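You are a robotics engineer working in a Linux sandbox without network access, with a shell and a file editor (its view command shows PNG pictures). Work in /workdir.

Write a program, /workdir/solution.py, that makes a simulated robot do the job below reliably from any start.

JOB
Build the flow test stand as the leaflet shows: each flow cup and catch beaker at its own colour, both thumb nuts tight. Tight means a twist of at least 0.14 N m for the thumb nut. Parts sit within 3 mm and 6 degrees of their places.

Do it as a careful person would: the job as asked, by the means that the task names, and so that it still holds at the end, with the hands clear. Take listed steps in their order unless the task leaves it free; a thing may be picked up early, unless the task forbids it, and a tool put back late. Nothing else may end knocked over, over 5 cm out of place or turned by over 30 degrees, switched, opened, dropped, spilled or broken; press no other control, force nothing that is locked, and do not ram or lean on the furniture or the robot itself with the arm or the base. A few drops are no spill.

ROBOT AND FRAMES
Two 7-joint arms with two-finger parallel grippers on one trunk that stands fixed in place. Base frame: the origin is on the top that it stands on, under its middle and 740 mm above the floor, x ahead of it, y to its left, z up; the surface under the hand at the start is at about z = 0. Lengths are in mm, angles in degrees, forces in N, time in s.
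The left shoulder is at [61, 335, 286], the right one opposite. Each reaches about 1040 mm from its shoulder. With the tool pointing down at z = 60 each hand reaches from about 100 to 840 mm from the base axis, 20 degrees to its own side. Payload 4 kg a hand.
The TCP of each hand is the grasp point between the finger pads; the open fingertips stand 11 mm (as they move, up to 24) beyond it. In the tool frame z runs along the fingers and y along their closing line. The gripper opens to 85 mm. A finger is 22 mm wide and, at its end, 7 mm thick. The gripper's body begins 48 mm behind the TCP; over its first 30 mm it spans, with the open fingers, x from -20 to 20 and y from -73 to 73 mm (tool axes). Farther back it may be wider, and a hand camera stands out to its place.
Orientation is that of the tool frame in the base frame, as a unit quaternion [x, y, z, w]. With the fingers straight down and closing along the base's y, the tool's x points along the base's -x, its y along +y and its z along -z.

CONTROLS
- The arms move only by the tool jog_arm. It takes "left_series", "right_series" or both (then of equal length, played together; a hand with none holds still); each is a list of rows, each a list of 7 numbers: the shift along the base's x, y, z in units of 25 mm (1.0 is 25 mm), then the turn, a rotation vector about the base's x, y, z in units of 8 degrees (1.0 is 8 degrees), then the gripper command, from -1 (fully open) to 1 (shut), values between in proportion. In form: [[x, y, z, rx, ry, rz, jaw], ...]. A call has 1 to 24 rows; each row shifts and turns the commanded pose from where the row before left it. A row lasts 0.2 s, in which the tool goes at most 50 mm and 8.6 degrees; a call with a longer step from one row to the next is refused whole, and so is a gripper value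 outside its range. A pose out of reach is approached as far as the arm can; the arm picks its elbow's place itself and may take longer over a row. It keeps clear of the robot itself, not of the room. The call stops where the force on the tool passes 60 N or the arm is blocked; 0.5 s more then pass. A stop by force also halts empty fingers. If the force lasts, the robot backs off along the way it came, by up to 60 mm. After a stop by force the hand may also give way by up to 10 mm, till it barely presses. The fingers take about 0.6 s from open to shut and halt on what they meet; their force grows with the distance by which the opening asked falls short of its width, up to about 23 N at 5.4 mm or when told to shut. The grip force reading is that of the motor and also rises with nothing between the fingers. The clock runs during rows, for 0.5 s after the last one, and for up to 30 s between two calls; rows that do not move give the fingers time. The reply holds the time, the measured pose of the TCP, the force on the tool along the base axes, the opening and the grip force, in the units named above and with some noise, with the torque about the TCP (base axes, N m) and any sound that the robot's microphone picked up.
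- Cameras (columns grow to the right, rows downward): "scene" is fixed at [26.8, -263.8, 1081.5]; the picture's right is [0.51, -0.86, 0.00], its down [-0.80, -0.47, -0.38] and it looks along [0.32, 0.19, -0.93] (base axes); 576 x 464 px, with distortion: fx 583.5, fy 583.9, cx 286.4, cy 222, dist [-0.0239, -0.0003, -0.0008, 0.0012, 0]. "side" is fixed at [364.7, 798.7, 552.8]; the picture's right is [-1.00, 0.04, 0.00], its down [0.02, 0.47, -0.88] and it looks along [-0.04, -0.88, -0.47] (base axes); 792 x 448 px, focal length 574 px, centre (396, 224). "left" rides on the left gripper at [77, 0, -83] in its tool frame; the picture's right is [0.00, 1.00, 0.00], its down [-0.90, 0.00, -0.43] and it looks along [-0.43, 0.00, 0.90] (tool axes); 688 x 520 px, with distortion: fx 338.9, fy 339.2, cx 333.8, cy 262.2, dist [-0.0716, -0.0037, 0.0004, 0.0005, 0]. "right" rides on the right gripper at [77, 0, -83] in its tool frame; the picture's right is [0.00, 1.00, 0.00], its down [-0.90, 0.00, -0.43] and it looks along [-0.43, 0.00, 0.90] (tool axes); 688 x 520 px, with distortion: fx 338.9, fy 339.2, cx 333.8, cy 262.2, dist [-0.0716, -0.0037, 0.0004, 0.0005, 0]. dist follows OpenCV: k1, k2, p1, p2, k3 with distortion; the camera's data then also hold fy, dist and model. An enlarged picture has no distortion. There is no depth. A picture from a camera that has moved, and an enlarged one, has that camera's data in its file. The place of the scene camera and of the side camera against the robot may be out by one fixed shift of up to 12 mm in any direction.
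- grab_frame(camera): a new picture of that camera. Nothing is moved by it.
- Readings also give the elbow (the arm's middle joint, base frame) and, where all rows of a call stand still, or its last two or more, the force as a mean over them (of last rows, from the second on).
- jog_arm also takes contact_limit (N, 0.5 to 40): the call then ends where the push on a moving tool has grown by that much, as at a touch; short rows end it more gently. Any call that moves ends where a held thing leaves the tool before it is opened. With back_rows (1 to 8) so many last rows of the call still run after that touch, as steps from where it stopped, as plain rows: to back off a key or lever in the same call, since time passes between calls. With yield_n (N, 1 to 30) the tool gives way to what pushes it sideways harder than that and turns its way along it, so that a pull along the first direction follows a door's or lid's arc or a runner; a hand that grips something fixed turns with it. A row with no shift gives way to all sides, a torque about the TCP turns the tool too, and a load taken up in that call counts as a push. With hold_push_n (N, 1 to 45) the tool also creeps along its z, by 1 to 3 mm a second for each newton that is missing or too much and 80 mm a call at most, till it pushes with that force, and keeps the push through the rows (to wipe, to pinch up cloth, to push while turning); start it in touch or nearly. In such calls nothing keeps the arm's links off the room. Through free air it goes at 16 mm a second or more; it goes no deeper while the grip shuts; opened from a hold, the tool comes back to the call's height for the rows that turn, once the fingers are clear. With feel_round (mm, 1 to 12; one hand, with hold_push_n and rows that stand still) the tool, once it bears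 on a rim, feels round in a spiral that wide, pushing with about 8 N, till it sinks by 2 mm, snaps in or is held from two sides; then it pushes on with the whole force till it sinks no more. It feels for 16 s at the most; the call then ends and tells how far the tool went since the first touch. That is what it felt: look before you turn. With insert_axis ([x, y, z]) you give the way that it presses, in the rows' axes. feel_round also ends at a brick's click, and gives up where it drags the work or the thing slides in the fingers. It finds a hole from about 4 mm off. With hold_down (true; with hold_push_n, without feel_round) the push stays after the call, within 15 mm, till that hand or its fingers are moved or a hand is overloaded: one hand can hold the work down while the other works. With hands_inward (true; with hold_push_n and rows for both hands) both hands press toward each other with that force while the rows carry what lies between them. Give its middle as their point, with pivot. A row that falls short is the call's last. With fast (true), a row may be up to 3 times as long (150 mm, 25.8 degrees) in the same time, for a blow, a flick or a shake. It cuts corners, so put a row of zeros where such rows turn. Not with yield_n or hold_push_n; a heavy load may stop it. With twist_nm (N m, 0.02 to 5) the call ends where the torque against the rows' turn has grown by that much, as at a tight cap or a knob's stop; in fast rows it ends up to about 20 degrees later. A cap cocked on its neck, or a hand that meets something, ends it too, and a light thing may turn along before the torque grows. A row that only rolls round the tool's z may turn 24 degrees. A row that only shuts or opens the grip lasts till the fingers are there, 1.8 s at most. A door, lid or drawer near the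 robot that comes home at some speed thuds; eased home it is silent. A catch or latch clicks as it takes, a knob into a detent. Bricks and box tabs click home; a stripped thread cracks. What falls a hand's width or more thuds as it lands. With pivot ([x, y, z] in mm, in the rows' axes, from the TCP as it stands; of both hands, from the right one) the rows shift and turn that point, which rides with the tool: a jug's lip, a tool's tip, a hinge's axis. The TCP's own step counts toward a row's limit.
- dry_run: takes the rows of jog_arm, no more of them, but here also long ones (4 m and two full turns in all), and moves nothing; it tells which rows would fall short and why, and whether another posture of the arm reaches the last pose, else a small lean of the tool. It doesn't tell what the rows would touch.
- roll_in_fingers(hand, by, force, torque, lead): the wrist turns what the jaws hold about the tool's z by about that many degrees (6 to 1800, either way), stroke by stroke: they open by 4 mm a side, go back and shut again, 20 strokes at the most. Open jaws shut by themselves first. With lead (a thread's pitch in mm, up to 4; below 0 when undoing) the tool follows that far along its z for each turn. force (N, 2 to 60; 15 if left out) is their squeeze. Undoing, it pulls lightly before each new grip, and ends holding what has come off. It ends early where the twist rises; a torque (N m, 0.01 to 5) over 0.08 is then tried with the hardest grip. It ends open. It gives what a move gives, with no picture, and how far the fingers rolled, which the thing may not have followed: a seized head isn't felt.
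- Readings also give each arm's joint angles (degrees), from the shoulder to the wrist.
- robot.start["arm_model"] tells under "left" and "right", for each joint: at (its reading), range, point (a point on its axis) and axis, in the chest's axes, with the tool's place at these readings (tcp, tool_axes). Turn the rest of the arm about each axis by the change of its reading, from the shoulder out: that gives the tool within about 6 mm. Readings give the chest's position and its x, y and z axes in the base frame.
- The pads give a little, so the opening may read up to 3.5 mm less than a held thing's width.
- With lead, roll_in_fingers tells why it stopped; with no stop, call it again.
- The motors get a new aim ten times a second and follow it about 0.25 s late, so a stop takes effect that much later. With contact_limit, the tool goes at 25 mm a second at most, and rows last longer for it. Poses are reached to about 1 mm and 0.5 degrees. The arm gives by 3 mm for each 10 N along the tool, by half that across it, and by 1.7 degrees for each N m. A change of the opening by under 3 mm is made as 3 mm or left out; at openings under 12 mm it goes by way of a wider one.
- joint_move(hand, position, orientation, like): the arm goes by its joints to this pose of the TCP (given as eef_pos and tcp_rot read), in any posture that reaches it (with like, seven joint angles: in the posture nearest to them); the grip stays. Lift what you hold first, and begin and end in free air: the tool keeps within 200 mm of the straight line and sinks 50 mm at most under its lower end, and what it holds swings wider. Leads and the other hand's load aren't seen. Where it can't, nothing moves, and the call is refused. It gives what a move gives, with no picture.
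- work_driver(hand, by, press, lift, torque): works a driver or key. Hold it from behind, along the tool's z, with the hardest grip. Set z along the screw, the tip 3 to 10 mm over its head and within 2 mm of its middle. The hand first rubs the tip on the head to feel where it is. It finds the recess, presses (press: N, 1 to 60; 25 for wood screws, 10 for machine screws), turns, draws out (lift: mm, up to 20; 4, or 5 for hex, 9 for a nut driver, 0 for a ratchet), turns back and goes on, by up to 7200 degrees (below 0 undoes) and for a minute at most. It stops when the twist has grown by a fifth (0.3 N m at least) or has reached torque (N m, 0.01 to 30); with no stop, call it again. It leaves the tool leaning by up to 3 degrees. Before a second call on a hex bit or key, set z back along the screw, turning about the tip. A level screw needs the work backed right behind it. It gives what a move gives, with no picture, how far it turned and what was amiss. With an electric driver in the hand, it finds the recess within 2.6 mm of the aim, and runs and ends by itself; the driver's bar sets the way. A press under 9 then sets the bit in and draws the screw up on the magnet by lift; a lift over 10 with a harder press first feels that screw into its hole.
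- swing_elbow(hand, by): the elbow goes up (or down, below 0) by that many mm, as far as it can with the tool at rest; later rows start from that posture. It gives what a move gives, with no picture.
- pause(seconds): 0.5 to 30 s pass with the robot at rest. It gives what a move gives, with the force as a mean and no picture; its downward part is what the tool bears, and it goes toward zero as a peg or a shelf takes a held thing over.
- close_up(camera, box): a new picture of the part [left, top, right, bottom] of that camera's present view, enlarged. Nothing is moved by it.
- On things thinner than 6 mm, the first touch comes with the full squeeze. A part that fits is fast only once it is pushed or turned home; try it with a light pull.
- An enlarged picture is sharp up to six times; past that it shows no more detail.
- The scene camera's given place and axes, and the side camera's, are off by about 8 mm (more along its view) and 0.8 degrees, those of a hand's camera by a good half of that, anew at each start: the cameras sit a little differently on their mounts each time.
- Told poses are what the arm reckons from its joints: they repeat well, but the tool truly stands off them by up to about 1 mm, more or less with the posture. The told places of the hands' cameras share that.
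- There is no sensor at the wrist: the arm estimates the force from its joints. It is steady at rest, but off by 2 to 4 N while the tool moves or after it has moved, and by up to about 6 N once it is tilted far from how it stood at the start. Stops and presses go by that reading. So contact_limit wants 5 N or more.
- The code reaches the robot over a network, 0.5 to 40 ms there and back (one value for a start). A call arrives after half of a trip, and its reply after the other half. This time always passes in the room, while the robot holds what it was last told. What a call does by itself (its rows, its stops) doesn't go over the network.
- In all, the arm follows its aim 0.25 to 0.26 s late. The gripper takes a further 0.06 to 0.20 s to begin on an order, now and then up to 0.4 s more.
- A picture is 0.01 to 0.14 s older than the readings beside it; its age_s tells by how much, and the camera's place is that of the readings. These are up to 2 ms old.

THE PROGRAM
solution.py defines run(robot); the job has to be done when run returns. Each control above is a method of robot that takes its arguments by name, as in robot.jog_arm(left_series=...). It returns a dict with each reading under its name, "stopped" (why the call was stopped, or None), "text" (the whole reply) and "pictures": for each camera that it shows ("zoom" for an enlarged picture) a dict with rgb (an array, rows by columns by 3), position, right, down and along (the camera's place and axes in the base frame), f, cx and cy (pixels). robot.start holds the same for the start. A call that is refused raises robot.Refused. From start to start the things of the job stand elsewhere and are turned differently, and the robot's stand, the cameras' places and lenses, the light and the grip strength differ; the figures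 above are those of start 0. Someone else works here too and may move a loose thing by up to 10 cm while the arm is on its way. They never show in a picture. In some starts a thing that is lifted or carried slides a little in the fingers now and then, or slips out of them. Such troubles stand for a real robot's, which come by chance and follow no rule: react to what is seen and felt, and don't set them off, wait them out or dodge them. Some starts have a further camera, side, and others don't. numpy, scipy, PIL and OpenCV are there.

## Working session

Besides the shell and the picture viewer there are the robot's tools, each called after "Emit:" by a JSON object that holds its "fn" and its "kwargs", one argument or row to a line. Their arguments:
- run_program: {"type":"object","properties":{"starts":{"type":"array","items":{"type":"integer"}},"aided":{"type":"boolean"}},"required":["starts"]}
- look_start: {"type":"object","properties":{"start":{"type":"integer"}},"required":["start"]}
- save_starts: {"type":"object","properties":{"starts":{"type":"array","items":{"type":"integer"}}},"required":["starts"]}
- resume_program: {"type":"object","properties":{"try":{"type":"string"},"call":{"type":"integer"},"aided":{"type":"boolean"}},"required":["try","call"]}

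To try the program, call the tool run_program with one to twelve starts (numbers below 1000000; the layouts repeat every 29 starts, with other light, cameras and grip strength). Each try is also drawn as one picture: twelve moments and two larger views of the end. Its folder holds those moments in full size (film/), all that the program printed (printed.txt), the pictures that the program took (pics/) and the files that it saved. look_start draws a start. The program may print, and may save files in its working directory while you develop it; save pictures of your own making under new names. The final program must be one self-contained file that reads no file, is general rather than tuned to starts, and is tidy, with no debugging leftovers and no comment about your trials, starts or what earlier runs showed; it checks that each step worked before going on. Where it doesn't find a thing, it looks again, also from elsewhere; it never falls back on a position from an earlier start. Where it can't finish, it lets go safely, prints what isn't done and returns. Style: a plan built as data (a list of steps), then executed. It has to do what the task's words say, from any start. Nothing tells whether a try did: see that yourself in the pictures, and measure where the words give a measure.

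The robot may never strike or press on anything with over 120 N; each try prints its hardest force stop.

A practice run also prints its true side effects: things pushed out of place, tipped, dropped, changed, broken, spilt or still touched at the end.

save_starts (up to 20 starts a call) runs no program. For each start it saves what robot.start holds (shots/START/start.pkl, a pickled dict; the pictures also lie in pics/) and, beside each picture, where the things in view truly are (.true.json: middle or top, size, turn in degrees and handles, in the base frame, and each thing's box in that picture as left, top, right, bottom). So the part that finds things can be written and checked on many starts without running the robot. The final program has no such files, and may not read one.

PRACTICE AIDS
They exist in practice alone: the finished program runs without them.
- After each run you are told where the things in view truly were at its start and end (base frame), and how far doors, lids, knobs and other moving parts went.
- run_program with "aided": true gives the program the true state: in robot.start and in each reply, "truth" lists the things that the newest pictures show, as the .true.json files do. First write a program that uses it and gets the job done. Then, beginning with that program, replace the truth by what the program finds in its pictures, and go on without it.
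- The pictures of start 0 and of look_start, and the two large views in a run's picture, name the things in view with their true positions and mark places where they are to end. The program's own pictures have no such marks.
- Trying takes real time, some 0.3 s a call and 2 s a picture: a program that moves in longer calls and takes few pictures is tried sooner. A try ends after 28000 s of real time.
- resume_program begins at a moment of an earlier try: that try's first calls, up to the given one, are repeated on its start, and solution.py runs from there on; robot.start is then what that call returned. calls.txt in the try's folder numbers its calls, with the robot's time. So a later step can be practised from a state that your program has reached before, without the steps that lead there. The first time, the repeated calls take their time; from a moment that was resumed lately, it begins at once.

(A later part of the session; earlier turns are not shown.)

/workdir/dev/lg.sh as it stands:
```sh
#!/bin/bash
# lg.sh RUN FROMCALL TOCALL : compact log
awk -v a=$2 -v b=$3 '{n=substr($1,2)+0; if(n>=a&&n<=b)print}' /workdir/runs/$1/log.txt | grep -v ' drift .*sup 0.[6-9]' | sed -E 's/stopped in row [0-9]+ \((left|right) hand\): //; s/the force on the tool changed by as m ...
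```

Emit:
{"fn": "run_program", "kwargs": {
  "starts": [91,98,74,76,77,78,79]
}}

```text
start 91: the program ran to its end; ended at 2217 s after 958 calls; force stops 0; side effects: none; picture: runs/022_start91/film.png
truly, at the start (base frame, mm): stand leg middle [609.0, -298.0, 11.0], turned -90.0 degrees; stand leg middle [530.0, -446.0, 66.0], turned 2.0 degrees; cup bridge middle [493.0, -90.0, 23.0], turned -90.0 degrees; catch beaker middle [411.0, -325.0, 30.0], turned -90.0 degrees; flow cup middle [335.0, 145.0, 39.0], turned -90.0 degrees; cup plunger middle [132.0, 327.0, 15.0], turned 136.0 degrees; catch beaker middle [204.0, -257.0, 30.0], turned -16.0 degrees; flow cup middle [487.0, 145.0, 39.0], turned -90.0 degrees; cup plunger middle [217.0, 271.0, 24.0], turned 80.0 degrees; catch beaker middle [487.0, -325.0, 30.0], turned -90.0 degrees; flow cup middle [259.0, 145.0, 39.0], turned -90.0 degrees; cup plunger middle [358.0, 312.0, 24.0], turned -179.0 degrees; catch beaker middle [335.0, -325.0, 30.0], turned -90.0 degrees; flow cup middle [421.0, 190.0, 37.0], turned -174.0 degrees; cup plunger middle [395.0, 263.0, 24.0], turned -21.0 degrees; ruled plate middle [373.0, -480.0, 44.0], turned 0.0 degrees
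truly, at the end (base frame, mm): stand leg middle [348.0, -232.0, 80.0], turned -90.0 degrees; stand leg middle [348.0, 52.0, 80.0], turned 89.0 degrees; cup bridge middle [349.0, -90.0, 119.0], turned -90.0 degrees; catch beaker middle [349.0, -3.0, 44.0], turned -73.0 degrees; flow cup middle [350.0, -2.0, 121.0], turned -91.0 degrees; cup plunger middle [349.0, -60.0, 146.0], turned -161.0 degrees; catch beaker middle [349.0, -61.0, 44.0], turned 24.0 degrees; flow cup middle [350.0, -60.0, 121.0], turned -128.0 degrees; cup plunger middle [348.0, -175.0, 146.0], turned -135.0 degrees; catch beaker middle [349.0, -120.0, 44.0], turned -51.0 degrees; flow cup middle [349.0, -119.0, 121.0], turned -106.0 degrees; cup plunger middle [350.0, -3.0, 146.0], turned -180.0 degrees; catch beaker middle [349.0, -177.0, 44.0], turned -167.0 degrees; flow cup middle [348.0, -175.0, 121.0], turned 144.0 degrees; cup plunger middle [350.0, -118.0, 146.0], turned 42.0 degrees; ruled plate middle [393.0, -90.0, 58.0], turned 90.0 degrees
right leg into its socket: the leg slipped out of the fingers
left thumb nut tight: the left arm is at the end of its reach
left thumb nut tight: the left arm is at the end of its reach
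blue cup into the bridge: no grip on the part has room
The stand is built.

start 98: the program ran to its end; ended at 2107 s after 936 calls; force stops 0; side effects: none; picture: runs/022_start98/film.png
truly, at the start (base frame, mm): stand leg middle [536.0, -201.0, 66.0], turned 13.0 degrees; stand leg middle [532.0, -258.0, 66.0], turned -128.0 degrees; cup bridge middle [493.0, 60.0, 23.0], turned -90.0 degrees; catch beaker middle [383.0, -185.0, 30.0], turned 96.0 degrees; flow cup middle [335.0, 295.0, 39.0], turned -90.0 degrees; cup plunger middle [301.0, 381.0, 24.0], turned 163.0 degrees; catch beaker middle [240.0, -223.0, 30.0], turned -48.0 degrees; flow cup middle [487.0, 295.0, 39.0], turned -90.0 degrees; cup plunger middle [180.0, 217.0, 37.0], turned -112.0 degrees; catch beaker middle [483.0, -207.0, 30.0], turned -1.0 degrees; flow cup middle [160.0, 305.0, 28.0], turned -120.0 degrees; cup plunger middle [527.0, 366.0, 24.0], turned -156.0 degrees; catch beaker middle [317.0, -175.0, 30.0], turned -13.0 degrees; flow cup middle [411.0, 295.0, 39.0], turned -90.0 degrees; cup plunger middle [342.0, 605.0, 15.0], turned 85.0 degrees; ruled plate middle [373.0, -330.0, 44.0], turned 0.0 degrees
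truly, at the end (base frame, mm): stand leg middle [348.0, 202.0, 80.0], turned 89.0 degrees; stand leg middle [348.0, -82.0, 80.0], turned -91.0 degrees; cup bridge middle [348.0, 60.0, 119.0], turned -90.0 degrees; catch beaker middle [349.0, 148.0, 44.0], turned 126.0 degrees; flow cup middle [349.0, 148.0, 121.0], turned -96.0 degrees; cup plunger middle [349.0, 32.0, 146.0], turned -165.0 degrees; catch beaker middle [348.0, 89.0, 44.0], turned -45.0 degrees; flow cup middle [349.0, 90.0, 121.0], turned -133.0 degrees; cup plunger middle [349.0, 148.0, 146.0], turned -137.0 degrees; catch beaker middle [348.0, 32.0, 44.0], turned -25.0 degrees; flow cup middle [349.0, 32.0, 121.0], turned -99.0 degrees; cup plunger middle [349.0, -27.0, 146.0], turned -155.0 degrees; catch beaker middle [348.0, -27.0, 44.0], turned -4.0 degrees; flow cup middle [349.0, -27.0, 121.0], turned -130.0 degrees; cup plunger middle [348.0, 89.0, 146.0], turned 25.0 degrees; ruled plate middle [393.0, 61.0, 58.0], turned 90.0 degrees
purple beaker into its ring: the catch beaker is not where it was
left thumb nut onto its stud: the thumb nut slipped out of the fingers
left thumb nut tight: the left arm is at the end of its reach
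blue cup into the bridge: the flow cup slipped out of the fingers
plunger into the green cup: the plunger slipped out of the fingers
plunger into the green cup: the plunger slipped out of the fingers
The stand is built.

start 74: the program ran to its end; ended at 3308 s after 1592 calls; force stops 0; side effects: none; picture: runs/022_start74/film.png
truly, at the start (base frame, mm): stand leg middle [616.0, -341.0, 8.0], turned -146.0 degrees; stand leg middle [620.0, -247.0, 20.0], turned -84.0 degrees; cup bridge middle [493.0, 10.0, 23.0], turned -90.0 degrees; catch beaker middle [401.0, -250.0, 30.0], turned -2.0 degrees; flow cup middle [335.0, 245.0, 39.0], turned -90.0 degrees; cup plunger middle [233.0, 372.0, 24.0], turned -23.0 degrees; catch beaker middle [220.0, -272.0, 30.0], turned -139.0 degrees; flow cup middle [487.0, 245.0, 39.0], turned -90.0 degrees; cup plunger middle [260.0, 433.0, 24.0], turned 115.0 degrees; catch beaker middle [487.0, -225.0, 30.0], turned -90.0 degrees; flow cup middle [185.0, 264.0, 22.0], turned -112.0 degrees; cup plunger middle [453.0, 336.0, 24.0], turned 80.0 degrees; catch beaker middle [335.0, -225.0, 30.0], turned -90.0 degrees; flow cup middle [411.0, 245.0, 39.0], turned -90.0 degrees; cup plunger middle [543.0, 432.0, 22.0], turned 94.0 degrees; ruled plate middle [373.0, -380.0, 44.0], turned 0.0 degrees
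truly, at the end (base frame, mm): stand leg middle [348.0, -132.0, 80.0], turned -91.0 degrees; stand leg middle [348.0, 152.0, 80.0], turned -91.0 degrees; cup bridge middle [348.0, 10.0, 119.0], turned -90.0 degrees; catch beaker middle [348.0, 97.0, 44.0], turned -25.0 degrees; flow cup middle [348.0, 97.0, 121.0], turned -105.0 degrees; cup plunger middle [233.0, 372.0, 24.0], turned -23.0 degrees; catch beaker middle [348.0, 39.0, 44.0], turned -155.0 degrees; flow cup middle [349.0, 40.0, 121.0], turned -120.0 degrees; cup plunger middle [260.0, 434.0, 24.0], turned 115.0 degrees; catch beaker middle [348.0, -18.0, 44.0], turned -126.0 degrees; flow cup middle [346.0, -18.0, 136.0], turned 166.0 degrees; cup plunger middle [453.0, 336.0, 24.0], turned 79.0 degrees; catch beaker middle [348.0, -77.0, 44.0], turned -111.0 degrees; flow cup middle [411.0, 245.0, 39.0], turned -90.0 degrees; cup plunger middle [543.0, 432.0, 23.0], turned 94.0 degrees; ruled plate middle [393.0, 11.0, 58.0], turned 90.0 degrees
left thumb nut tight: the left arm is at the end of its reach
left thumb nut tight: the left arm is at the end of its reach
orange cup into the bridge: the flow cup slipped out of the fingers
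orange cup into the bridge: the flow cup is not where it was
orange cup into the bridge: the flow cup slipped out of the fingers
orange cup into the bridge: the part is not to be found
orange cup into the bridge: the part is not to be found
orange cup into the bridge: the part is not to be found
orange cup into the bridge: the part is not to be found
orange cup into the bridge: the part is not to be found
orange cup into the bridge: the part is not to be found
orange cup into the bridge: the part is not to be found
orange cup into the bridge: the part is not to be found
orange cup into the bridge: the part is not to be found
Not done: orange cup into the bridge; blue cup into the bridge; plunger into the purple cup; plunger upright i

start 76: the program ran to its end; ended at 1985 s after 824 calls; force stops 0; side effects: none; picture: runs/022_start76/film.png
truly, at the start (base frame, mm): stand leg middle [359.0, -381.0, 66.0], turned 106.0 degrees; stand leg middle [322.0, -319.0, 66.0], turned 101.0 degrees; cup bridge middle [443.0, -40.0, 23.0], turned -90.0 degrees; catch beaker middle [361.0, -275.0, 30.0], turned -90.0 degrees; flow cup middle [285.0, 195.0, 39.0], turned -90.0 degrees; cup plunger middle [230.0, 254.0, 24.0], turned 11.0 degrees; catch beaker middle [209.0, -275.0, 30.0], turned -90.0 degrees; flow cup middle [437.0, 195.0, 39.0], turned -90.0 degrees; cup plunger middle [115.0, 158.0, 15.0], turned -138.0 degrees; catch beaker middle [437.0, -275.0, 30.0], turned -90.0 degrees; flow cup middle [209.0, 195.0, 39.0], turned -90.0 degrees; cup plunger middle [325.0, 417.0, 15.0], turned -173.0 degrees; catch beaker middle [285.0, -275.0, 30.0], turned -90.0 degrees; flow cup middle [361.0, 195.0, 39.0], turned -90.0 degrees; cup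 plunger middle [474.0, 312.0, 24.0], turned 148.0 degrees; ruled plate middle [323.0, -430.0, 44.0], turned 0.0 degrees
truly, at the end (base frame, mm): stand leg middle [298.0, 102.0, 80.0], turned -91.0 degrees; stand leg middle [298.0, -182.0, 80.0], turned 89.0 degrees; cup bridge middle [298.0, -39.0, 119.0], turned -90.0 degrees; catch beaker middle [299.0, 47.0, 44.0], turned -142.0 degrees; flow cup middle [296.0, 47.0, 121.0], turned -90.0 degrees; cup plunger middle [297.0, -125.0, 146.0], turned -140.0 degrees; catch beaker middle [299.0, -11.0, 44.0], turned -115.0 degrees; flow cup middle [297.0, -10.0, 121.0], turned -84.0 degrees; cup plunger middle [299.0, -69.0, 146.0], turned -22.0 degrees; catch beaker middle [299.0, -69.0, 44.0], turned -131.0 degrees; flow cup middle [299.0, -69.0, 121.0], turned -110.0 degrees; cup plunger middle [297.0, -9.0, 146.0], turned -49.0 degrees; catch beaker middle [299.0, -127.0, 44.0], turned -132.0 degrees; flow cup middle [298.0, -126.0, 121.0], turned -98.0 degrees; cup plunger middle [297.0, 47.0, 146.0], turned -75.0 degrees; ruled plate middle [343.0, -40.0, 58.0], turned 90.0 degrees
left thumb nut tight: the left arm is at the end of its reach
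level into the left front ring: the level is not where it was
The stand is built.

start 77: the program ran to its end; ended at 1811 s after 803 calls; force stops 0; side effects: none; picture: runs/022_start77/film.png
truly, at the start (base frame, mm): stand leg middle [391.0, -425.0, 66.0], turned -92.0 degrees; stand leg middle [452.0, -335.0, 66.0], turned -111.0 degrees; cup bridge middle [493.0, 10.0, 23.0], turned -90.0 degrees; catch beaker middle [384.0, -216.0, 30.0], turned 139.0 degrees; flow cup middle [335.0, 245.0, 39.0], turned -90.0 degrees; cup plunger middle [183.0, 391.0, 37.0], turned -66.0 degrees; catch beaker middle [155.0, -169.0, 18.0], turned -79.0 degrees; flow cup middle [487.0, 245.0, 39.0], turned -90.0 degrees; cup plunger middle [261.0, 213.0, 49.0], turned -162.0 degrees; catch beaker middle [504.0, -244.0, 30.0], turned -1.0 degrees; flow cup middle [149.0, 217.0, 28.0], turned -173.0 degrees; cup plunger middle [385.0, 470.0, 15.0], turned -150.0 degrees; catch beaker middle [295.0, -197.0, 30.0], turned 53.0 degrees; flow cup middle [411.0, 245.0, 39.0], turned -90.0 degrees; cup plunger middle [498.0, 421.0, 24.0], turned 97.0 degrees; ruled plate middle [373.0, -380.0, 44.0], turned 0.0 degrees
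truly, at the end (base frame, mm): stand leg middle [348.0, -132.0, 80.0], turned -91.0 degrees; stand leg middle [348.0, 152.0, 80.0], turned -91.0 degrees; cup bridge middle [348.0, 10.0, 119.0], turned -90.0 degrees; catch beaker middle [348.0, 97.0, 44.0], turned -176.0 degrees; flow cup middle [348.0, 96.0, 121.0], turned -104.0 degrees; cup plunger middle [349.0, 96.0, 146.0], turned -113.0 degrees; catch beaker middle [348.0, 40.0, 44.0], turned -154.0 degrees; flow cup middle [347.0, 38.0, 121.0], turned -140.0 degrees; cup plunger middle [348.0, -20.0, 146.0], turned 23.0 degrees; catch beaker middle [348.0, -19.0, 44.0], turned 53.0 degrees; flow cup middle [348.0, -20.0, 121.0], turned 147.0 degrees; cup plunger middle [348.0, 39.0, 146.0], turned -165.0 degrees; catch beaker middle [349.0, -78.0, 44.0], turned 10.0 degrees; flow cup middle [349.0, -78.0, 121.0], turned -107.0 degrees; cup plunger middle [348.0, -78.0, 146.0], turned -59.0 degrees; ruled plate middle [393.0, 11.0, 58.0], turned 90.0 degrees
purple beaker into its ring: the catch beaker is not where it was
left thumb nut tight: the left arm is at the end of its reach
left thumb nut tight: the left arm is at the end of its reach
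The stand is built.

start 78: the program ran to its end; ended at 4409 s after 2085 calls; force stops 0; side effects: none; picture: runs/022_start78/film.png
truly, at the start (base frame, mm): stand leg middle [393.0, -355.0, 66.0], turned -90.0 degrees; stand leg middle [530.0, -354.0, 66.0], turned 165.0 degrees; cup bridge middle [493.0, -40.0, 23.0], turned -90.0 degrees; catch beaker middle [411.0, -275.0, 30.0], turned -90.0 degrees; flow cup middle [335.0, 195.0, 39.0], turned -90.0 degrees; cup plunger middle [183.0, 104.0, 37.0], turned 31.0 degrees; catch beaker middle [90.0, -202.0, 21.0], turned 124.0 degrees; flow cup middle [487.0, 195.0, 39.0], turned -90.0 degrees; cup plunger middle [311.0, 260.0, 24.0], turned 168.0 degrees; catch beaker middle [487.0, -275.0, 30.0], turned -90.0 degrees; flow cup middle [160.0, 219.0, 28.0], turned -131.0 degrees; cup plunger middle [397.0, 371.0, 24.0], turned 38.0 degrees; catch beaker middle [315.0, -252.0, 30.0], turned -106.0 degrees; flow cup middle [411.0, 195.0, 39.0], turned -90.0 degrees; cup plunger middle [434.0, 255.0, 24.0], turned 118.0 degrees; ruled plate middle [373.0, -430.0, 44.0], turned 0.0 degrees
truly, at the end (base frame, mm): stand leg middle [348.0, -182.0, 80.0], turned -91.0 degrees; stand leg middle [348.0, 102.0, 80.0], turned -91.0 degrees; cup bridge middle [348.0, -39.0, 119.0], turned -90.0 degrees; flow cup middle [347.0, 48.0, 121.0], turned -105.0 degrees; cup plunger middle [347.0, 48.0, 146.0], turned 9.0 degrees; flow cup middle [349.0, -9.0, 121.0], turned -74.0 degrees; cup plunger middle [349.0, -9.0, 146.0], turned -176.0 degrees; catch beaker middle [348.0, -69.0, 44.0], turned -1.0 degrees; flow cup middle [349.0, -68.0, 121.0], turned 138.0 degrees; cup plunger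 middle [314.0, 37.0, 38.0], turned 15.0 degrees; catch beaker middle [348.0, -127.0, 44.0], turned -128.0 degrees; flow cup middle [349.0, -126.0, 121.0], turned -110.0 degrees; cup plunger middle [349.0, -68.0, 146.0], turned -137.0 degrees; ruled plate middle [393.0, -39.0, 58.0], turned 90.0 degrees; bubble level middle [174.0, 325.0, 8.0], turned -131.0 degrees; sand timer middle [482.0, 372.0, 47.0], turned 121.0 degrees
purple beaker into its ring: the catch beaker is not where it was
left thumb nut tight: the left arm is at the end of its reach
left thumb nut tight: the left arm is at the end of its reach
plunger into the green cup: the plunger is not where it was
plunger into the green cup: the plunger slipped out of the fingers
plunger into the blue cup: the part is not to be found
plunger into the blue cup: the part is not to be found
plunger into the blue cup: the part is not to be found
plunger into the blue cup: the part is not to be found
plunger into the blue cup: the part is not to be found
plunger into the blue cup: the part is not to be found
plunger into the blue cup: the part is not to be found
plunger into the blue cup: the part is not to be found
plunger into the blue cup: the part is not to be found
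plunger into the blue cup: the part is not to be found
plunger into the blue cup: the part is not to be found
plunger into the blue cup: the part is not to be found
Not done: plunger into the blue cup; plunger upright in the blue cup; sand timer into the right front ring; le

start 79: the program ran to its end; ended at 2309 s after 965 calls; force stops 0; side effects: none; picture: runs/022_start79/film.png
truly, at the start (base frame, mm): stand leg middle [464.0, -402.0, 66.0], turned -113.0 degrees; stand leg middle [490.0, -320.0, 66.0], turned 27.0 degrees; cup bridge middle [443.0, -40.0, 23.0], turned -90.0 degrees; catch beaker middle [361.0, -275.0, 30.0], turned -90.0 degrees; flow cup middle [285.0, 195.0, 39.0], turned -90.0 degrees; cup plunger middle [156.0, 364.0, 22.0], turned -56.0 degrees; catch beaker middle [209.0, -275.0, 30.0], turned -90.0 degrees; flow cup middle [437.0, 195.0, 39.0], turned -90.0 degrees; cup plunger middle [254.0, 388.0, 24.0], turned 106.0 degrees; catch beaker middle [427.0, -275.0, 30.0], turned 81.0 degrees; flow cup middle [130.0, 225.0, 28.0], turned 91.0 degrees; cup plunger middle [530.0, 254.0, 15.0], turned 63.0 degrees; catch beaker middle [271.0, -301.0, 30.0], turned 171.0 degrees; flow cup middle [361.0, 195.0, 39.0], turned -90.0 degrees; cup plunger middle [368.0, 460.0, 15.0], turned -7.0 degrees; ruled plate middle [323.0, -430.0, 44.0], turned 0.0 degrees
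truly, at the end (base frame, mm): stand leg middle [298.0, -182.0, 80.0], turned -91.0 degrees; stand leg middle [298.0, 102.0, 80.0], turned 89.0 degrees; cup bridge middle [298.0, -40.0, 119.0], turned -90.0 degrees; catch beaker middle [298.0, 47.0, 44.0], turned -82.0 degrees; flow cup middle [298.0, 47.0, 121.0], turned -98.0 degrees; cup plunger middle [297.0, -127.0, 146.0], turned 21.0 degrees; catch beaker middle [298.0, -11.0, 44.0], turned -44.0 degrees; flow cup middle [297.0, -12.0, 121.0], turned -85.0 degrees; cup plunger middle [297.0, 47.0, 146.0], turned -45.0 degrees; catch beaker middle [298.0, -69.0, 44.0], turned 132.0 degrees; flow cup middle [298.0, -69.0, 121.0], turned 43.0 degrees; cup plunger middle [299.0, -69.0, 146.0], turned -42.0 degrees; catch beaker middle [299.0, -127.0, 44.0], turned 136.0 degrees; flow cup middle [297.0, -127.0, 121.0], turned -101.0 degrees; cup plunger middle [297.0, -12.0, 146.0], turned 54.0 degrees; ruled plate middle [343.0, -40.0, 58.0], turned 90.0 degrees
ruled plate into its slots: the ruled plate slipped out of the fingers
purple beaker into its ring: the catch beaker slipped out of the fingers
orange beaker into its ring: the fingers did not close on the catch beaker
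left thumb nut tight: the left arm is at the end of its reach
left thumb nut tight: the left arm is at the end of its reach
plunger into the blue cup: the plunger slipped out of the fingers
sand timer into the right front ring: the fingers met something on their way in
sand timer into the right front ring: the fingers met something on their way in
The stand is built.
```

```bash
cd /workdir; for d in runs/021_start* runs/022_start*; do grep -B0 -E 'left the tool|slipped' $d/log.txt | sed -E 's/stopped.*tool//; s/STOP//; s/the held thing left the tool//; s/PRINT.*: the//; s/ out of the fingers//; s/\[[-0-9., ]*,[-0-9., ]*\]//; s/ +/ /g' | tr '\n' ' ' | sed "s|^|${d#runs/}: |"; echo; done | grep -v '^$'; grep -A1 -B3 'end of its reach' runs/022_start76/log.txt | cut -c1-150; grep -B2 'end of its reach' runs/022_start77/log.txt | cut -c1-150
```

```text
021_start62: [389 784s] joint_move ; the commanded pose is now the measured one [ -83.7 -171.5 147.5] [389 784s] thumb nut slipped 
021_start63: [298 614s] jog_arm ; the commanded pose is now the measured one [ -68.5 -522. 96.6] [298 614s] leg slipped 
021_start67: [552 1493s] jog_arm ; the commanded pose is now the measured one [109.2 418.2 72.4] [552 1493s] plunger slipped 
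021_start71: [494 1278s] jog_arm ; the commanded pose is now the measured one [ 63.7 236. 110.1] 
022_start74: [579 1441s] flow cup slipped -- [753 1810s] jog_arm ; the commanded pose is now the measured one None 0.0 39.6 [2.3, -1.8, 0.2] [753 1810s] flow cup slipped 
022_start78: [654 1665s] jog_arm ; the commanded pose is now the measured one None 0.0 -31.7 [-1.3, 2.9, 0.8] -- [654 1665s] plunger slipped 
022_start79: [81 215s] jog_arm ; the commanded pose is now the measured one [ 25.2 -390.2 118.5] [81 215s] ruled plate slipped -- [139 310s] joint_move ; the commanded pose is now the measured one [ 29.9 -215.7 116. ] [139 310s] catch beaker slipped -- [761 1883s] joint_move ; the commanded pose is now the measured one [145.3 143.8 212. ] -- [761 1883s] plunger slipped 
022_start91: [380 707s] jog_arm ; the commanded pose is now the measured one [ 159. -499.3 81.2] [380 707s] leg slipped 
022_start98: [332 584s] joint_move ; the commanded pose is now the measured one [ -64.6 -240.5 108.1] [332 584s] thumb nut slipped -- [552 1337s] jog_arm ; the commanded pose is now the measured one [ 63. 234.8 97.4] [552 1337s] flow cup slipped -- [637 1514s] joint_move ; the commanded pose is now the measured one [ 29.3 529.7 119.6] -- [637 1514s] plunger slipped -- [666 1582s] jog_arm ; the commanded pose is now the measured one [ 85.2 521.4 51.5] [666 1582s] plunger slipped 
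[296 561s]     sits_at nut 1v sup 0.87 n 85 [-0.8 -1.3  0.   0.  -0.   0. ]
[299 629s] roll_in_fingers None 1030.0 [299.4, 101.8, 157.7] 39.2 136.7 [-0.2, -1.8, 0.3]
[302 691s] roll_in_fingers None 780.0 [299.6, 103.9, 154.5] 38.0 175.6 [0.6, -0.9, -0.3]
[303 692s] PRINT left thumb nut tight: the left arm is at the end of its reach
[303 692s] ==== STEP left thumb nut tight rss 248 cpu 76
[376 672s]     sits_at nut 1v sup 0.87 n 85 [-0.5  0.5  0.  -0.  -0.  -0. ]
[379 739s] roll_in_fingers None 930.0 [348.5, 150.8, 159.3] 38.4 175.6 [-1.3, 1.1, -0.4]
[380 740s] PRINT left thumb nut tight: the left arm is at the end of its reach
--
[386 749s]     sits_at nut 1v sup 0.86 n 85 [-0.1  0.7  0.   0.  -0.   0. ]
[390 816s] roll_in_fingers None 810.0 [348.2, 151.8, 156.9] 38.4 175.1 [-0.8, 0.6, 1.6]
[391 817s] PRINT left thumb nut tight: the left arm is at the end of its reach
```

```bash
cd /workdir && bash dev/lg.sh 022_start74 555 775 150 | grep -v -E ' firm|drift|against|sits_at|refit' | head -50; echo; bash dev/lg.sh 022_start78 625 660 150 | grep -v -E ' firm|drift|against|sits_at|refit' | head -30
```

```text
[557 1379s] slid cup 2v sup 0.41 n 537 [-1. -0.4 0.1 0. -4.2 -0.]
[557 1379s] gauge misfit 43.8 [-0.7 0. 37.8 12. -9.1 -0.]
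[560 1384s] slid cup 2v sup 0.39 n 521 [-0.4 0.3 0.5 -0. -0.7 0.]
[560 1384s] gauge misfit 37.9 [0. 1.7 37.6 0.6 -0.4 0.]
[562 1391s] jog_arm STOP contact [4.8 -24.7 176.1]
[562 1391s] lowered 19.2 off [-0.35 -1.42]
[563 1406s] jog_arm it sank and bears again, or is held from two sides None [348.5, -23.3, 169.7] 38.4 49.9 [0.1, -3.3, 1.2]
[565 1406s] slid cup 2v sup 0.47 n 461 [0.7 0.6 -0.1 0. 2.1 -0.]
[565 1406s] gauge misfit 16.7 [-5.5 -8.9 12.3 -1.3 0.5 0.]
[570 1413s] slid cup 2v sup 0.41 n 509 [0.5 -0.6 -1.2 -0. 0.2 0.]
[570 1413s] gauge misfit 39.6 [2.5 0.4 37.8 3.1 -2.9 -0.]
[576 1420s] slid cup 2v sup 0.39 n 524 [0.3 0.3 0.1 0. 0.6 -0.]
[576 1420s] gauge misfit 37.5 [-0.5 -1. 37.4 -0.2 0.2 -0.]
[578 1428s] jog_arm STOP contact [6.2 -28.9 173.4]
[578 1428s] lowered 15.4 off [-0.06 -4.56]
[579 1441s] jog_arm None None [351.8, -33.2, 180.1] 4.0 49.6 [-1.3, -4.7, 11.4]
[579 1441s] PRINT orange cup into the bridge: the flow cup slipped out of the fingers
[585 1454s] side view True 0.1s [176.3 -134.8 214.5] [12.9 44.5 -0.9 76.2 -35. 90.9 -43.8]
[591 1465s] side view True 0.1s [171.6 145.3 249.2] [10.1 40.8 -0.7 76.3 -34. 95.4 -44.]
[597 1477s] side view True 0.1s [148.4 0.1 252.7] [33.7 46.5 -0.5 60.8 -18.6 101.7 -33.]
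[598 1477s] ==== STEP orange cup into the bridge rss 251 cpu 200
[610 1499s] found 4v 1s or cup NONE
[625 1532s] found 8v 0s or cup NONE
[657 1600s] SOUND ['heard: thud']
[668 1615s] found 12v 6s or cup [92, 448, 29] t108
[668 1615s] plan 8.8s left direct cost 5.8 at [92.3 447.7 28.9] tilt 108 slant 48/60 w 38 open 60.0 way 1 to [-6.4 -39.9 150.2]
[671 1626s] confirm cup 1v sup 0.43 n 334 [0.6 -1.3 0. 0. 0. 0.]
[671 1626s] confirm cup 1v sup 0.45 n 348 [0.2 -1. 0. 0. -0. -0.]
[671 1626s] PRINT orange cup into the bridge: the flow cup is not where it was
[672 1631s] ==== STEP orange cup into the bridge rss 251 cpu 211
[684 1658s] found 4v 4s or cup [94, 458, 23] t75
[684 1658s] plan 4.2s right direct cost 3.6 at [93.7 457.9 22.9] tilt 75 slant 30/45 w 38 open 60.0 way 1 to [-3.9 -22.6 153.2]
[691 1678s] confirm cup 1v sup 0.45 n 358 [-0.1 0.5 0. 0. -0. -0.]
[691 1678s] confirm cup 1v sup 0.43 n 357 [0.1 -0. -0. -0. -0. -0.]
[698 1693s] reached True 36.8
[701 1698s] slid cup 1v sup 0.34 n 286 [0.4 0.2 -0.5 0. -2.5 -0.]
[701 1698s] gauge misfit 79.2 [-2.6 3.8 72.6 -13.9 -8.3 0.]
[704 1702s] slid cup 1v sup 0.55 n 240 [-0.8 0. 0.8 -0.1 -1.7 0.]
[704 1702s] gauge misfit 37.8 [0.4 0.2 37.7 0.2 -0.2 0.]
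[706 1706s] jog_arm STOP contact [3. -36.2 179.5]
[706 1706s] lowered 24.5 off [-0.35 -0.97]
[707 1718s] jog_arm it sank and bears again, or is held from two sides None [350.6, -28.6, 156.3] 36.8 41.2 [2.3, -0.4, -0.9]
[708 1718s] slid cup 1v sup 0.61 n 201 [0.2 -0.5 1.2 -0.1 2.3 0.]
[708 1718s] gauge misfit 4.1 [-1. -2.8 0.1 2.4 1.2 -0.]
[713 1729s] side view True 0.1s [211.7 47.5 266.2] [4.9 50.7 -19.3 62.3 -24.8 101.2 0.2]
[715 1729s] slid cup 2v sup 0.52 n 493 [0.7 0.4 -1.6 -0. 1.6 0.]
[715 1729s] gauge misfit 47.5 [-0.2 2.1 46.6 -1.4 -1.5 0.]
[719 1734s] slid cup 2v sup 0.55 n 474 [-0.3 0. 0.6 -0.1 0.7 0.]
[719 1734s] gauge misfit 37.7 [0.5 -0.4 37.5 0.5 -0. -0.]
[721 1740s] jog_arm STOP contact [4.1 -35.5 176.5]

[627 1588s] slid plunger 2v sup 0.61 n 411 [0.1 -0.2 0.4 0. -0.6 -0.1]
[627 1588s] gauge misfit 51.5 [-0.8 0.1 51.2 1.1 0.2 -0.]
[631 1600s] jog_arm STOP contact [12.1 9. 180.5]
[631 1600s] lowered 2.3 off [0.8 -2.34]
[632 1617s] jog_arm None None [363.5, -32.4, 179.0] 16.4 -26.2 [0.3, 6.3, 8.7]
[634 1617s] slid plunger 2v sup 0.68 n 181 [0.6 0.1 0.8 -0. 0.6 0.]
[634 1617s] gauge misfit 4.3 [2.6 -3.2 0.3 0.3 -0. 0.]
[638 1621s] slid plunger 2v sup 0.65 n 410 [0.5 0.5 0.1 -0. -0.1 0.1]
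[638 1621s] gauge misfit 49.4 [0.5 0.6 49.3 -0.1 0.1 -0.]
[643 1633s] jog_arm STOP contact [15.6 10.5 190.2]
[643 1633s] lowered 11.2 off [1.39 0.34]
[644 1645s] jog_arm it sank and bears again, or is held from two sides None [366.5, -28.5, 181.2] 16.4 -27.9 [-1.5, 1.4, 1.1]
[646 1645s] slid plunger 2v sup 0.54 n 211 [-0.6 -0.3 -0.3 -0. 1. 0.]
[646 1645s] gauge misfit 7.1 [2.2 3.6 3.2 4.1 3.2 0.]
[650 1651s] slid plunger 2v sup 0.66 n 409 [-0.5 -0.2 0.8 0. -2. -0.1]
[650 1651s] gauge misfit 51.0 [-1.3 0.3 50.4 2. 1.3 -0.]
[653 1659s] jog_arm STOP contact [13.2 11.1 192.3]
[653 1659s] lowered 11.0 off [-1.29 -0.23]
[654 1665s] jog_arm the held thing left the tool None [362.4, -31.3, 186.5] 0.0 -31.7 [-1.3, 2.9, 0.8]
[654 1665s] SOUND ['heard: thud']
[654 1665s] PRINT plunger into the green cup: the plunger slipped out of the fingers
[660 1678s] side view True 0.2s [116.3 -188.2 223.4] [-9.7 29.1 -1.4 113.1 -46.1 72.9 16.7]
```

```bash
cd /workdir && bash dev/lg.sh 022_start74 1 556 170 | grep -E 'found|orange cup' | tail -3 | cut -c1-700;  bash dev/lg.sh 022_start74 505 556 150 | grep -v -E ' firm|drift|against|sits_at|refit' | head -24; cat dev/t31.py; ls runs/022_start74/c05[2-5]*
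```

```text
[70 156s] found 18v 46s gr plat [25, -390, 44] t0 | pu beak [52, -260, 30] t0 | gr beak [-128, -282, 30] t0 | or beak [139, -235, 30] t0 | bl beak [-14, -235, 30] t0 | gr
[515 1278s] ==== STEP orange cup into the bridge rss 251 cpu 168
[506 1264s] slid cup 1v sup 0.86 n 224 [-0.8 -0. 1.8 0. 0.4 -0.]
[506 1264s] gauge misfit 37.6 [0.4 -0.2 37.5 0.1 -0.1 0.]
[510 1272s] lowered 1.4 off [0.57 -0.43]
[511 1272s] slid cup 1v sup 0.90 n 206 [0.4 -0. 0.6 0. 1. -0.]
[511 1272s] gauge misfit 1.7 [0.8 -0.3 1.4 -0.2 0. -0.]
[515 1278s] ==== STEP orange cup into the bridge rss 251 cpu 168
[515 1278s] plan 1.3s left direct cost 5.5 at [-172. 260.2 22.3] tilt 75 slant 39/45 w 38 open 60.0 way 1 to [-6.8 -40.7 153.7]
[519 1288s] confirm cup 1v sup 0.48 n 358 [-0. -0.3 -0. -0. -0. -0.]
[519 1288s] confirm cup 1v sup 0.52 n 353 [-0.1 -0.1 0. -0. 0. 0.1]
[524 1300s] reached True 40.4
[527 1306s] slid cup 1v sup 0.50 n 294 [1.4 -0.5 -2.9 0. 0.4 -0.]
[527 1306s] gauge misfit 78.9 [-1.2 -2.2 73.5 11.7 -6.8 0.]
[529 1309s] slid cup 1v sup 0.49 n 272 [1.6 -0. -1.1 0. 0.4 -0.]
[529 1309s] gauge misfit 38.5 [-0.1 0.1 38.4 0.2 -0.1 0.]
[532 1316s] jog_arm STOP contact [0.6 -31.1 175.1]
[532 1316s] lowered 18.1 off [2.33 -0.22]
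[533 1333s] jog_arm None None [350.0, -20.9, 171.8] 40.0 41.3 [5.3, -2.0, 9.9]
[534 1333s] slid cup 1v sup 0.56 n 268 [1.5 0.2 -1.9 0. 0.5 -0.]
[534 1333s] gauge misfit 16.1 [3.4 -1. 15.6 -0.3 -0.1 0.]
[539 1343s] side view True 0.2s [211.4 -105.1 265.2] [0.9 49.7 -19.6 64.9 -22.9 102.1 3.7]
[541 1343s] slid cup 2v sup 0.44 n 537 [0.6 0. 0.4 -0. 1.2 0.]
[541 1343s] gauge misfit 43.6 [-0.3 -0.4 42. -3.3 2.3 -0.]
[547 1350s] slid cup 2v sup 0.43 n 569 [0. 0.2 0.8 0. 0.5 -0.]
[547 1350s] gauge misfit 37.9 [-0.2 0.2 37.6 -0.1 0.6 0.]
exec(open('dev/rv.py').read())
R=Run(sys.argv[1]); name=sys.argv[2]; half=float(sys.argv[3]); ims=[]
for f in R.fits:
    if name in f['name'] and f['who'] in sys.argv[4].split(',') and int(sys.argv[5])<=f['n'][0]<=int(sys.argv[6]):
        v=R.view(f['n'][0]); t=Thing(SH[f['name']],f['pose'])
        im=crop(v,[t] if len(sys.argv)<8 else [],t.position,half,220,col=(255,0,0)); cv2.putText(im,f"{f['n'][0]} {f['who']} {f['support']:.2f} t{angle_between(f['pose'][:3,2],Z):.0f}",(3,14),0,.45,(255,255,0)); ims.append(im)
sheet(ims[:18],6)
runs/022_start74/c0527_121.jpg
runs/022_start74/c0527_122.jpg
runs/022_start74/c0529_123.jpg
runs/022_start74/c0529_124.jpg
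runs/022_start74/c0534_125.jpg
runs/022_start74/c0534_126.jpg
runs/022_start74/c0541_127.jpg
runs/022_start74/c0541_128.jpg
runs/022_start74/c0541_129.jpg
runs/022_start74/c0541_130.jpg
runs/022_start74/c0547_131.jpg
runs/022_start74/c0547_132.jpg
runs/022_start74/c0547_133.jpg
runs/022_start74/c0547_134.jpg
runs/022_start74/c0552_135.jpg
runs/022_start74/c0552_136.jpg
runs/022_start74/c0552_137.jpg
runs/022_start74/c0552_138.jpg
runs/022_start74/c0557_139.jpg
runs/022_start74/c0557_140.jpg
runs/022_start74/c0557_141.jpg
runs/022_start74/c0557_142.jpg
```

```bash
cd /workdir && ls && wc -l src/*
```

```text
build.py
dev
m0.png
m1.png
m2.png
mont.py
pics
runs
shots
solution.py
src
src_022
start0
tab.py
   285 src/a_geometry.py
   144 src/b_kit.py
   115 src/c_arm.py
   105 src/d_view.py
   126 src/e_fit.py
   281 src/f_find.py
   322 src/g_motion.py
   235 src/h_plan.py
   602 src/i_build.py
  2215 total
```

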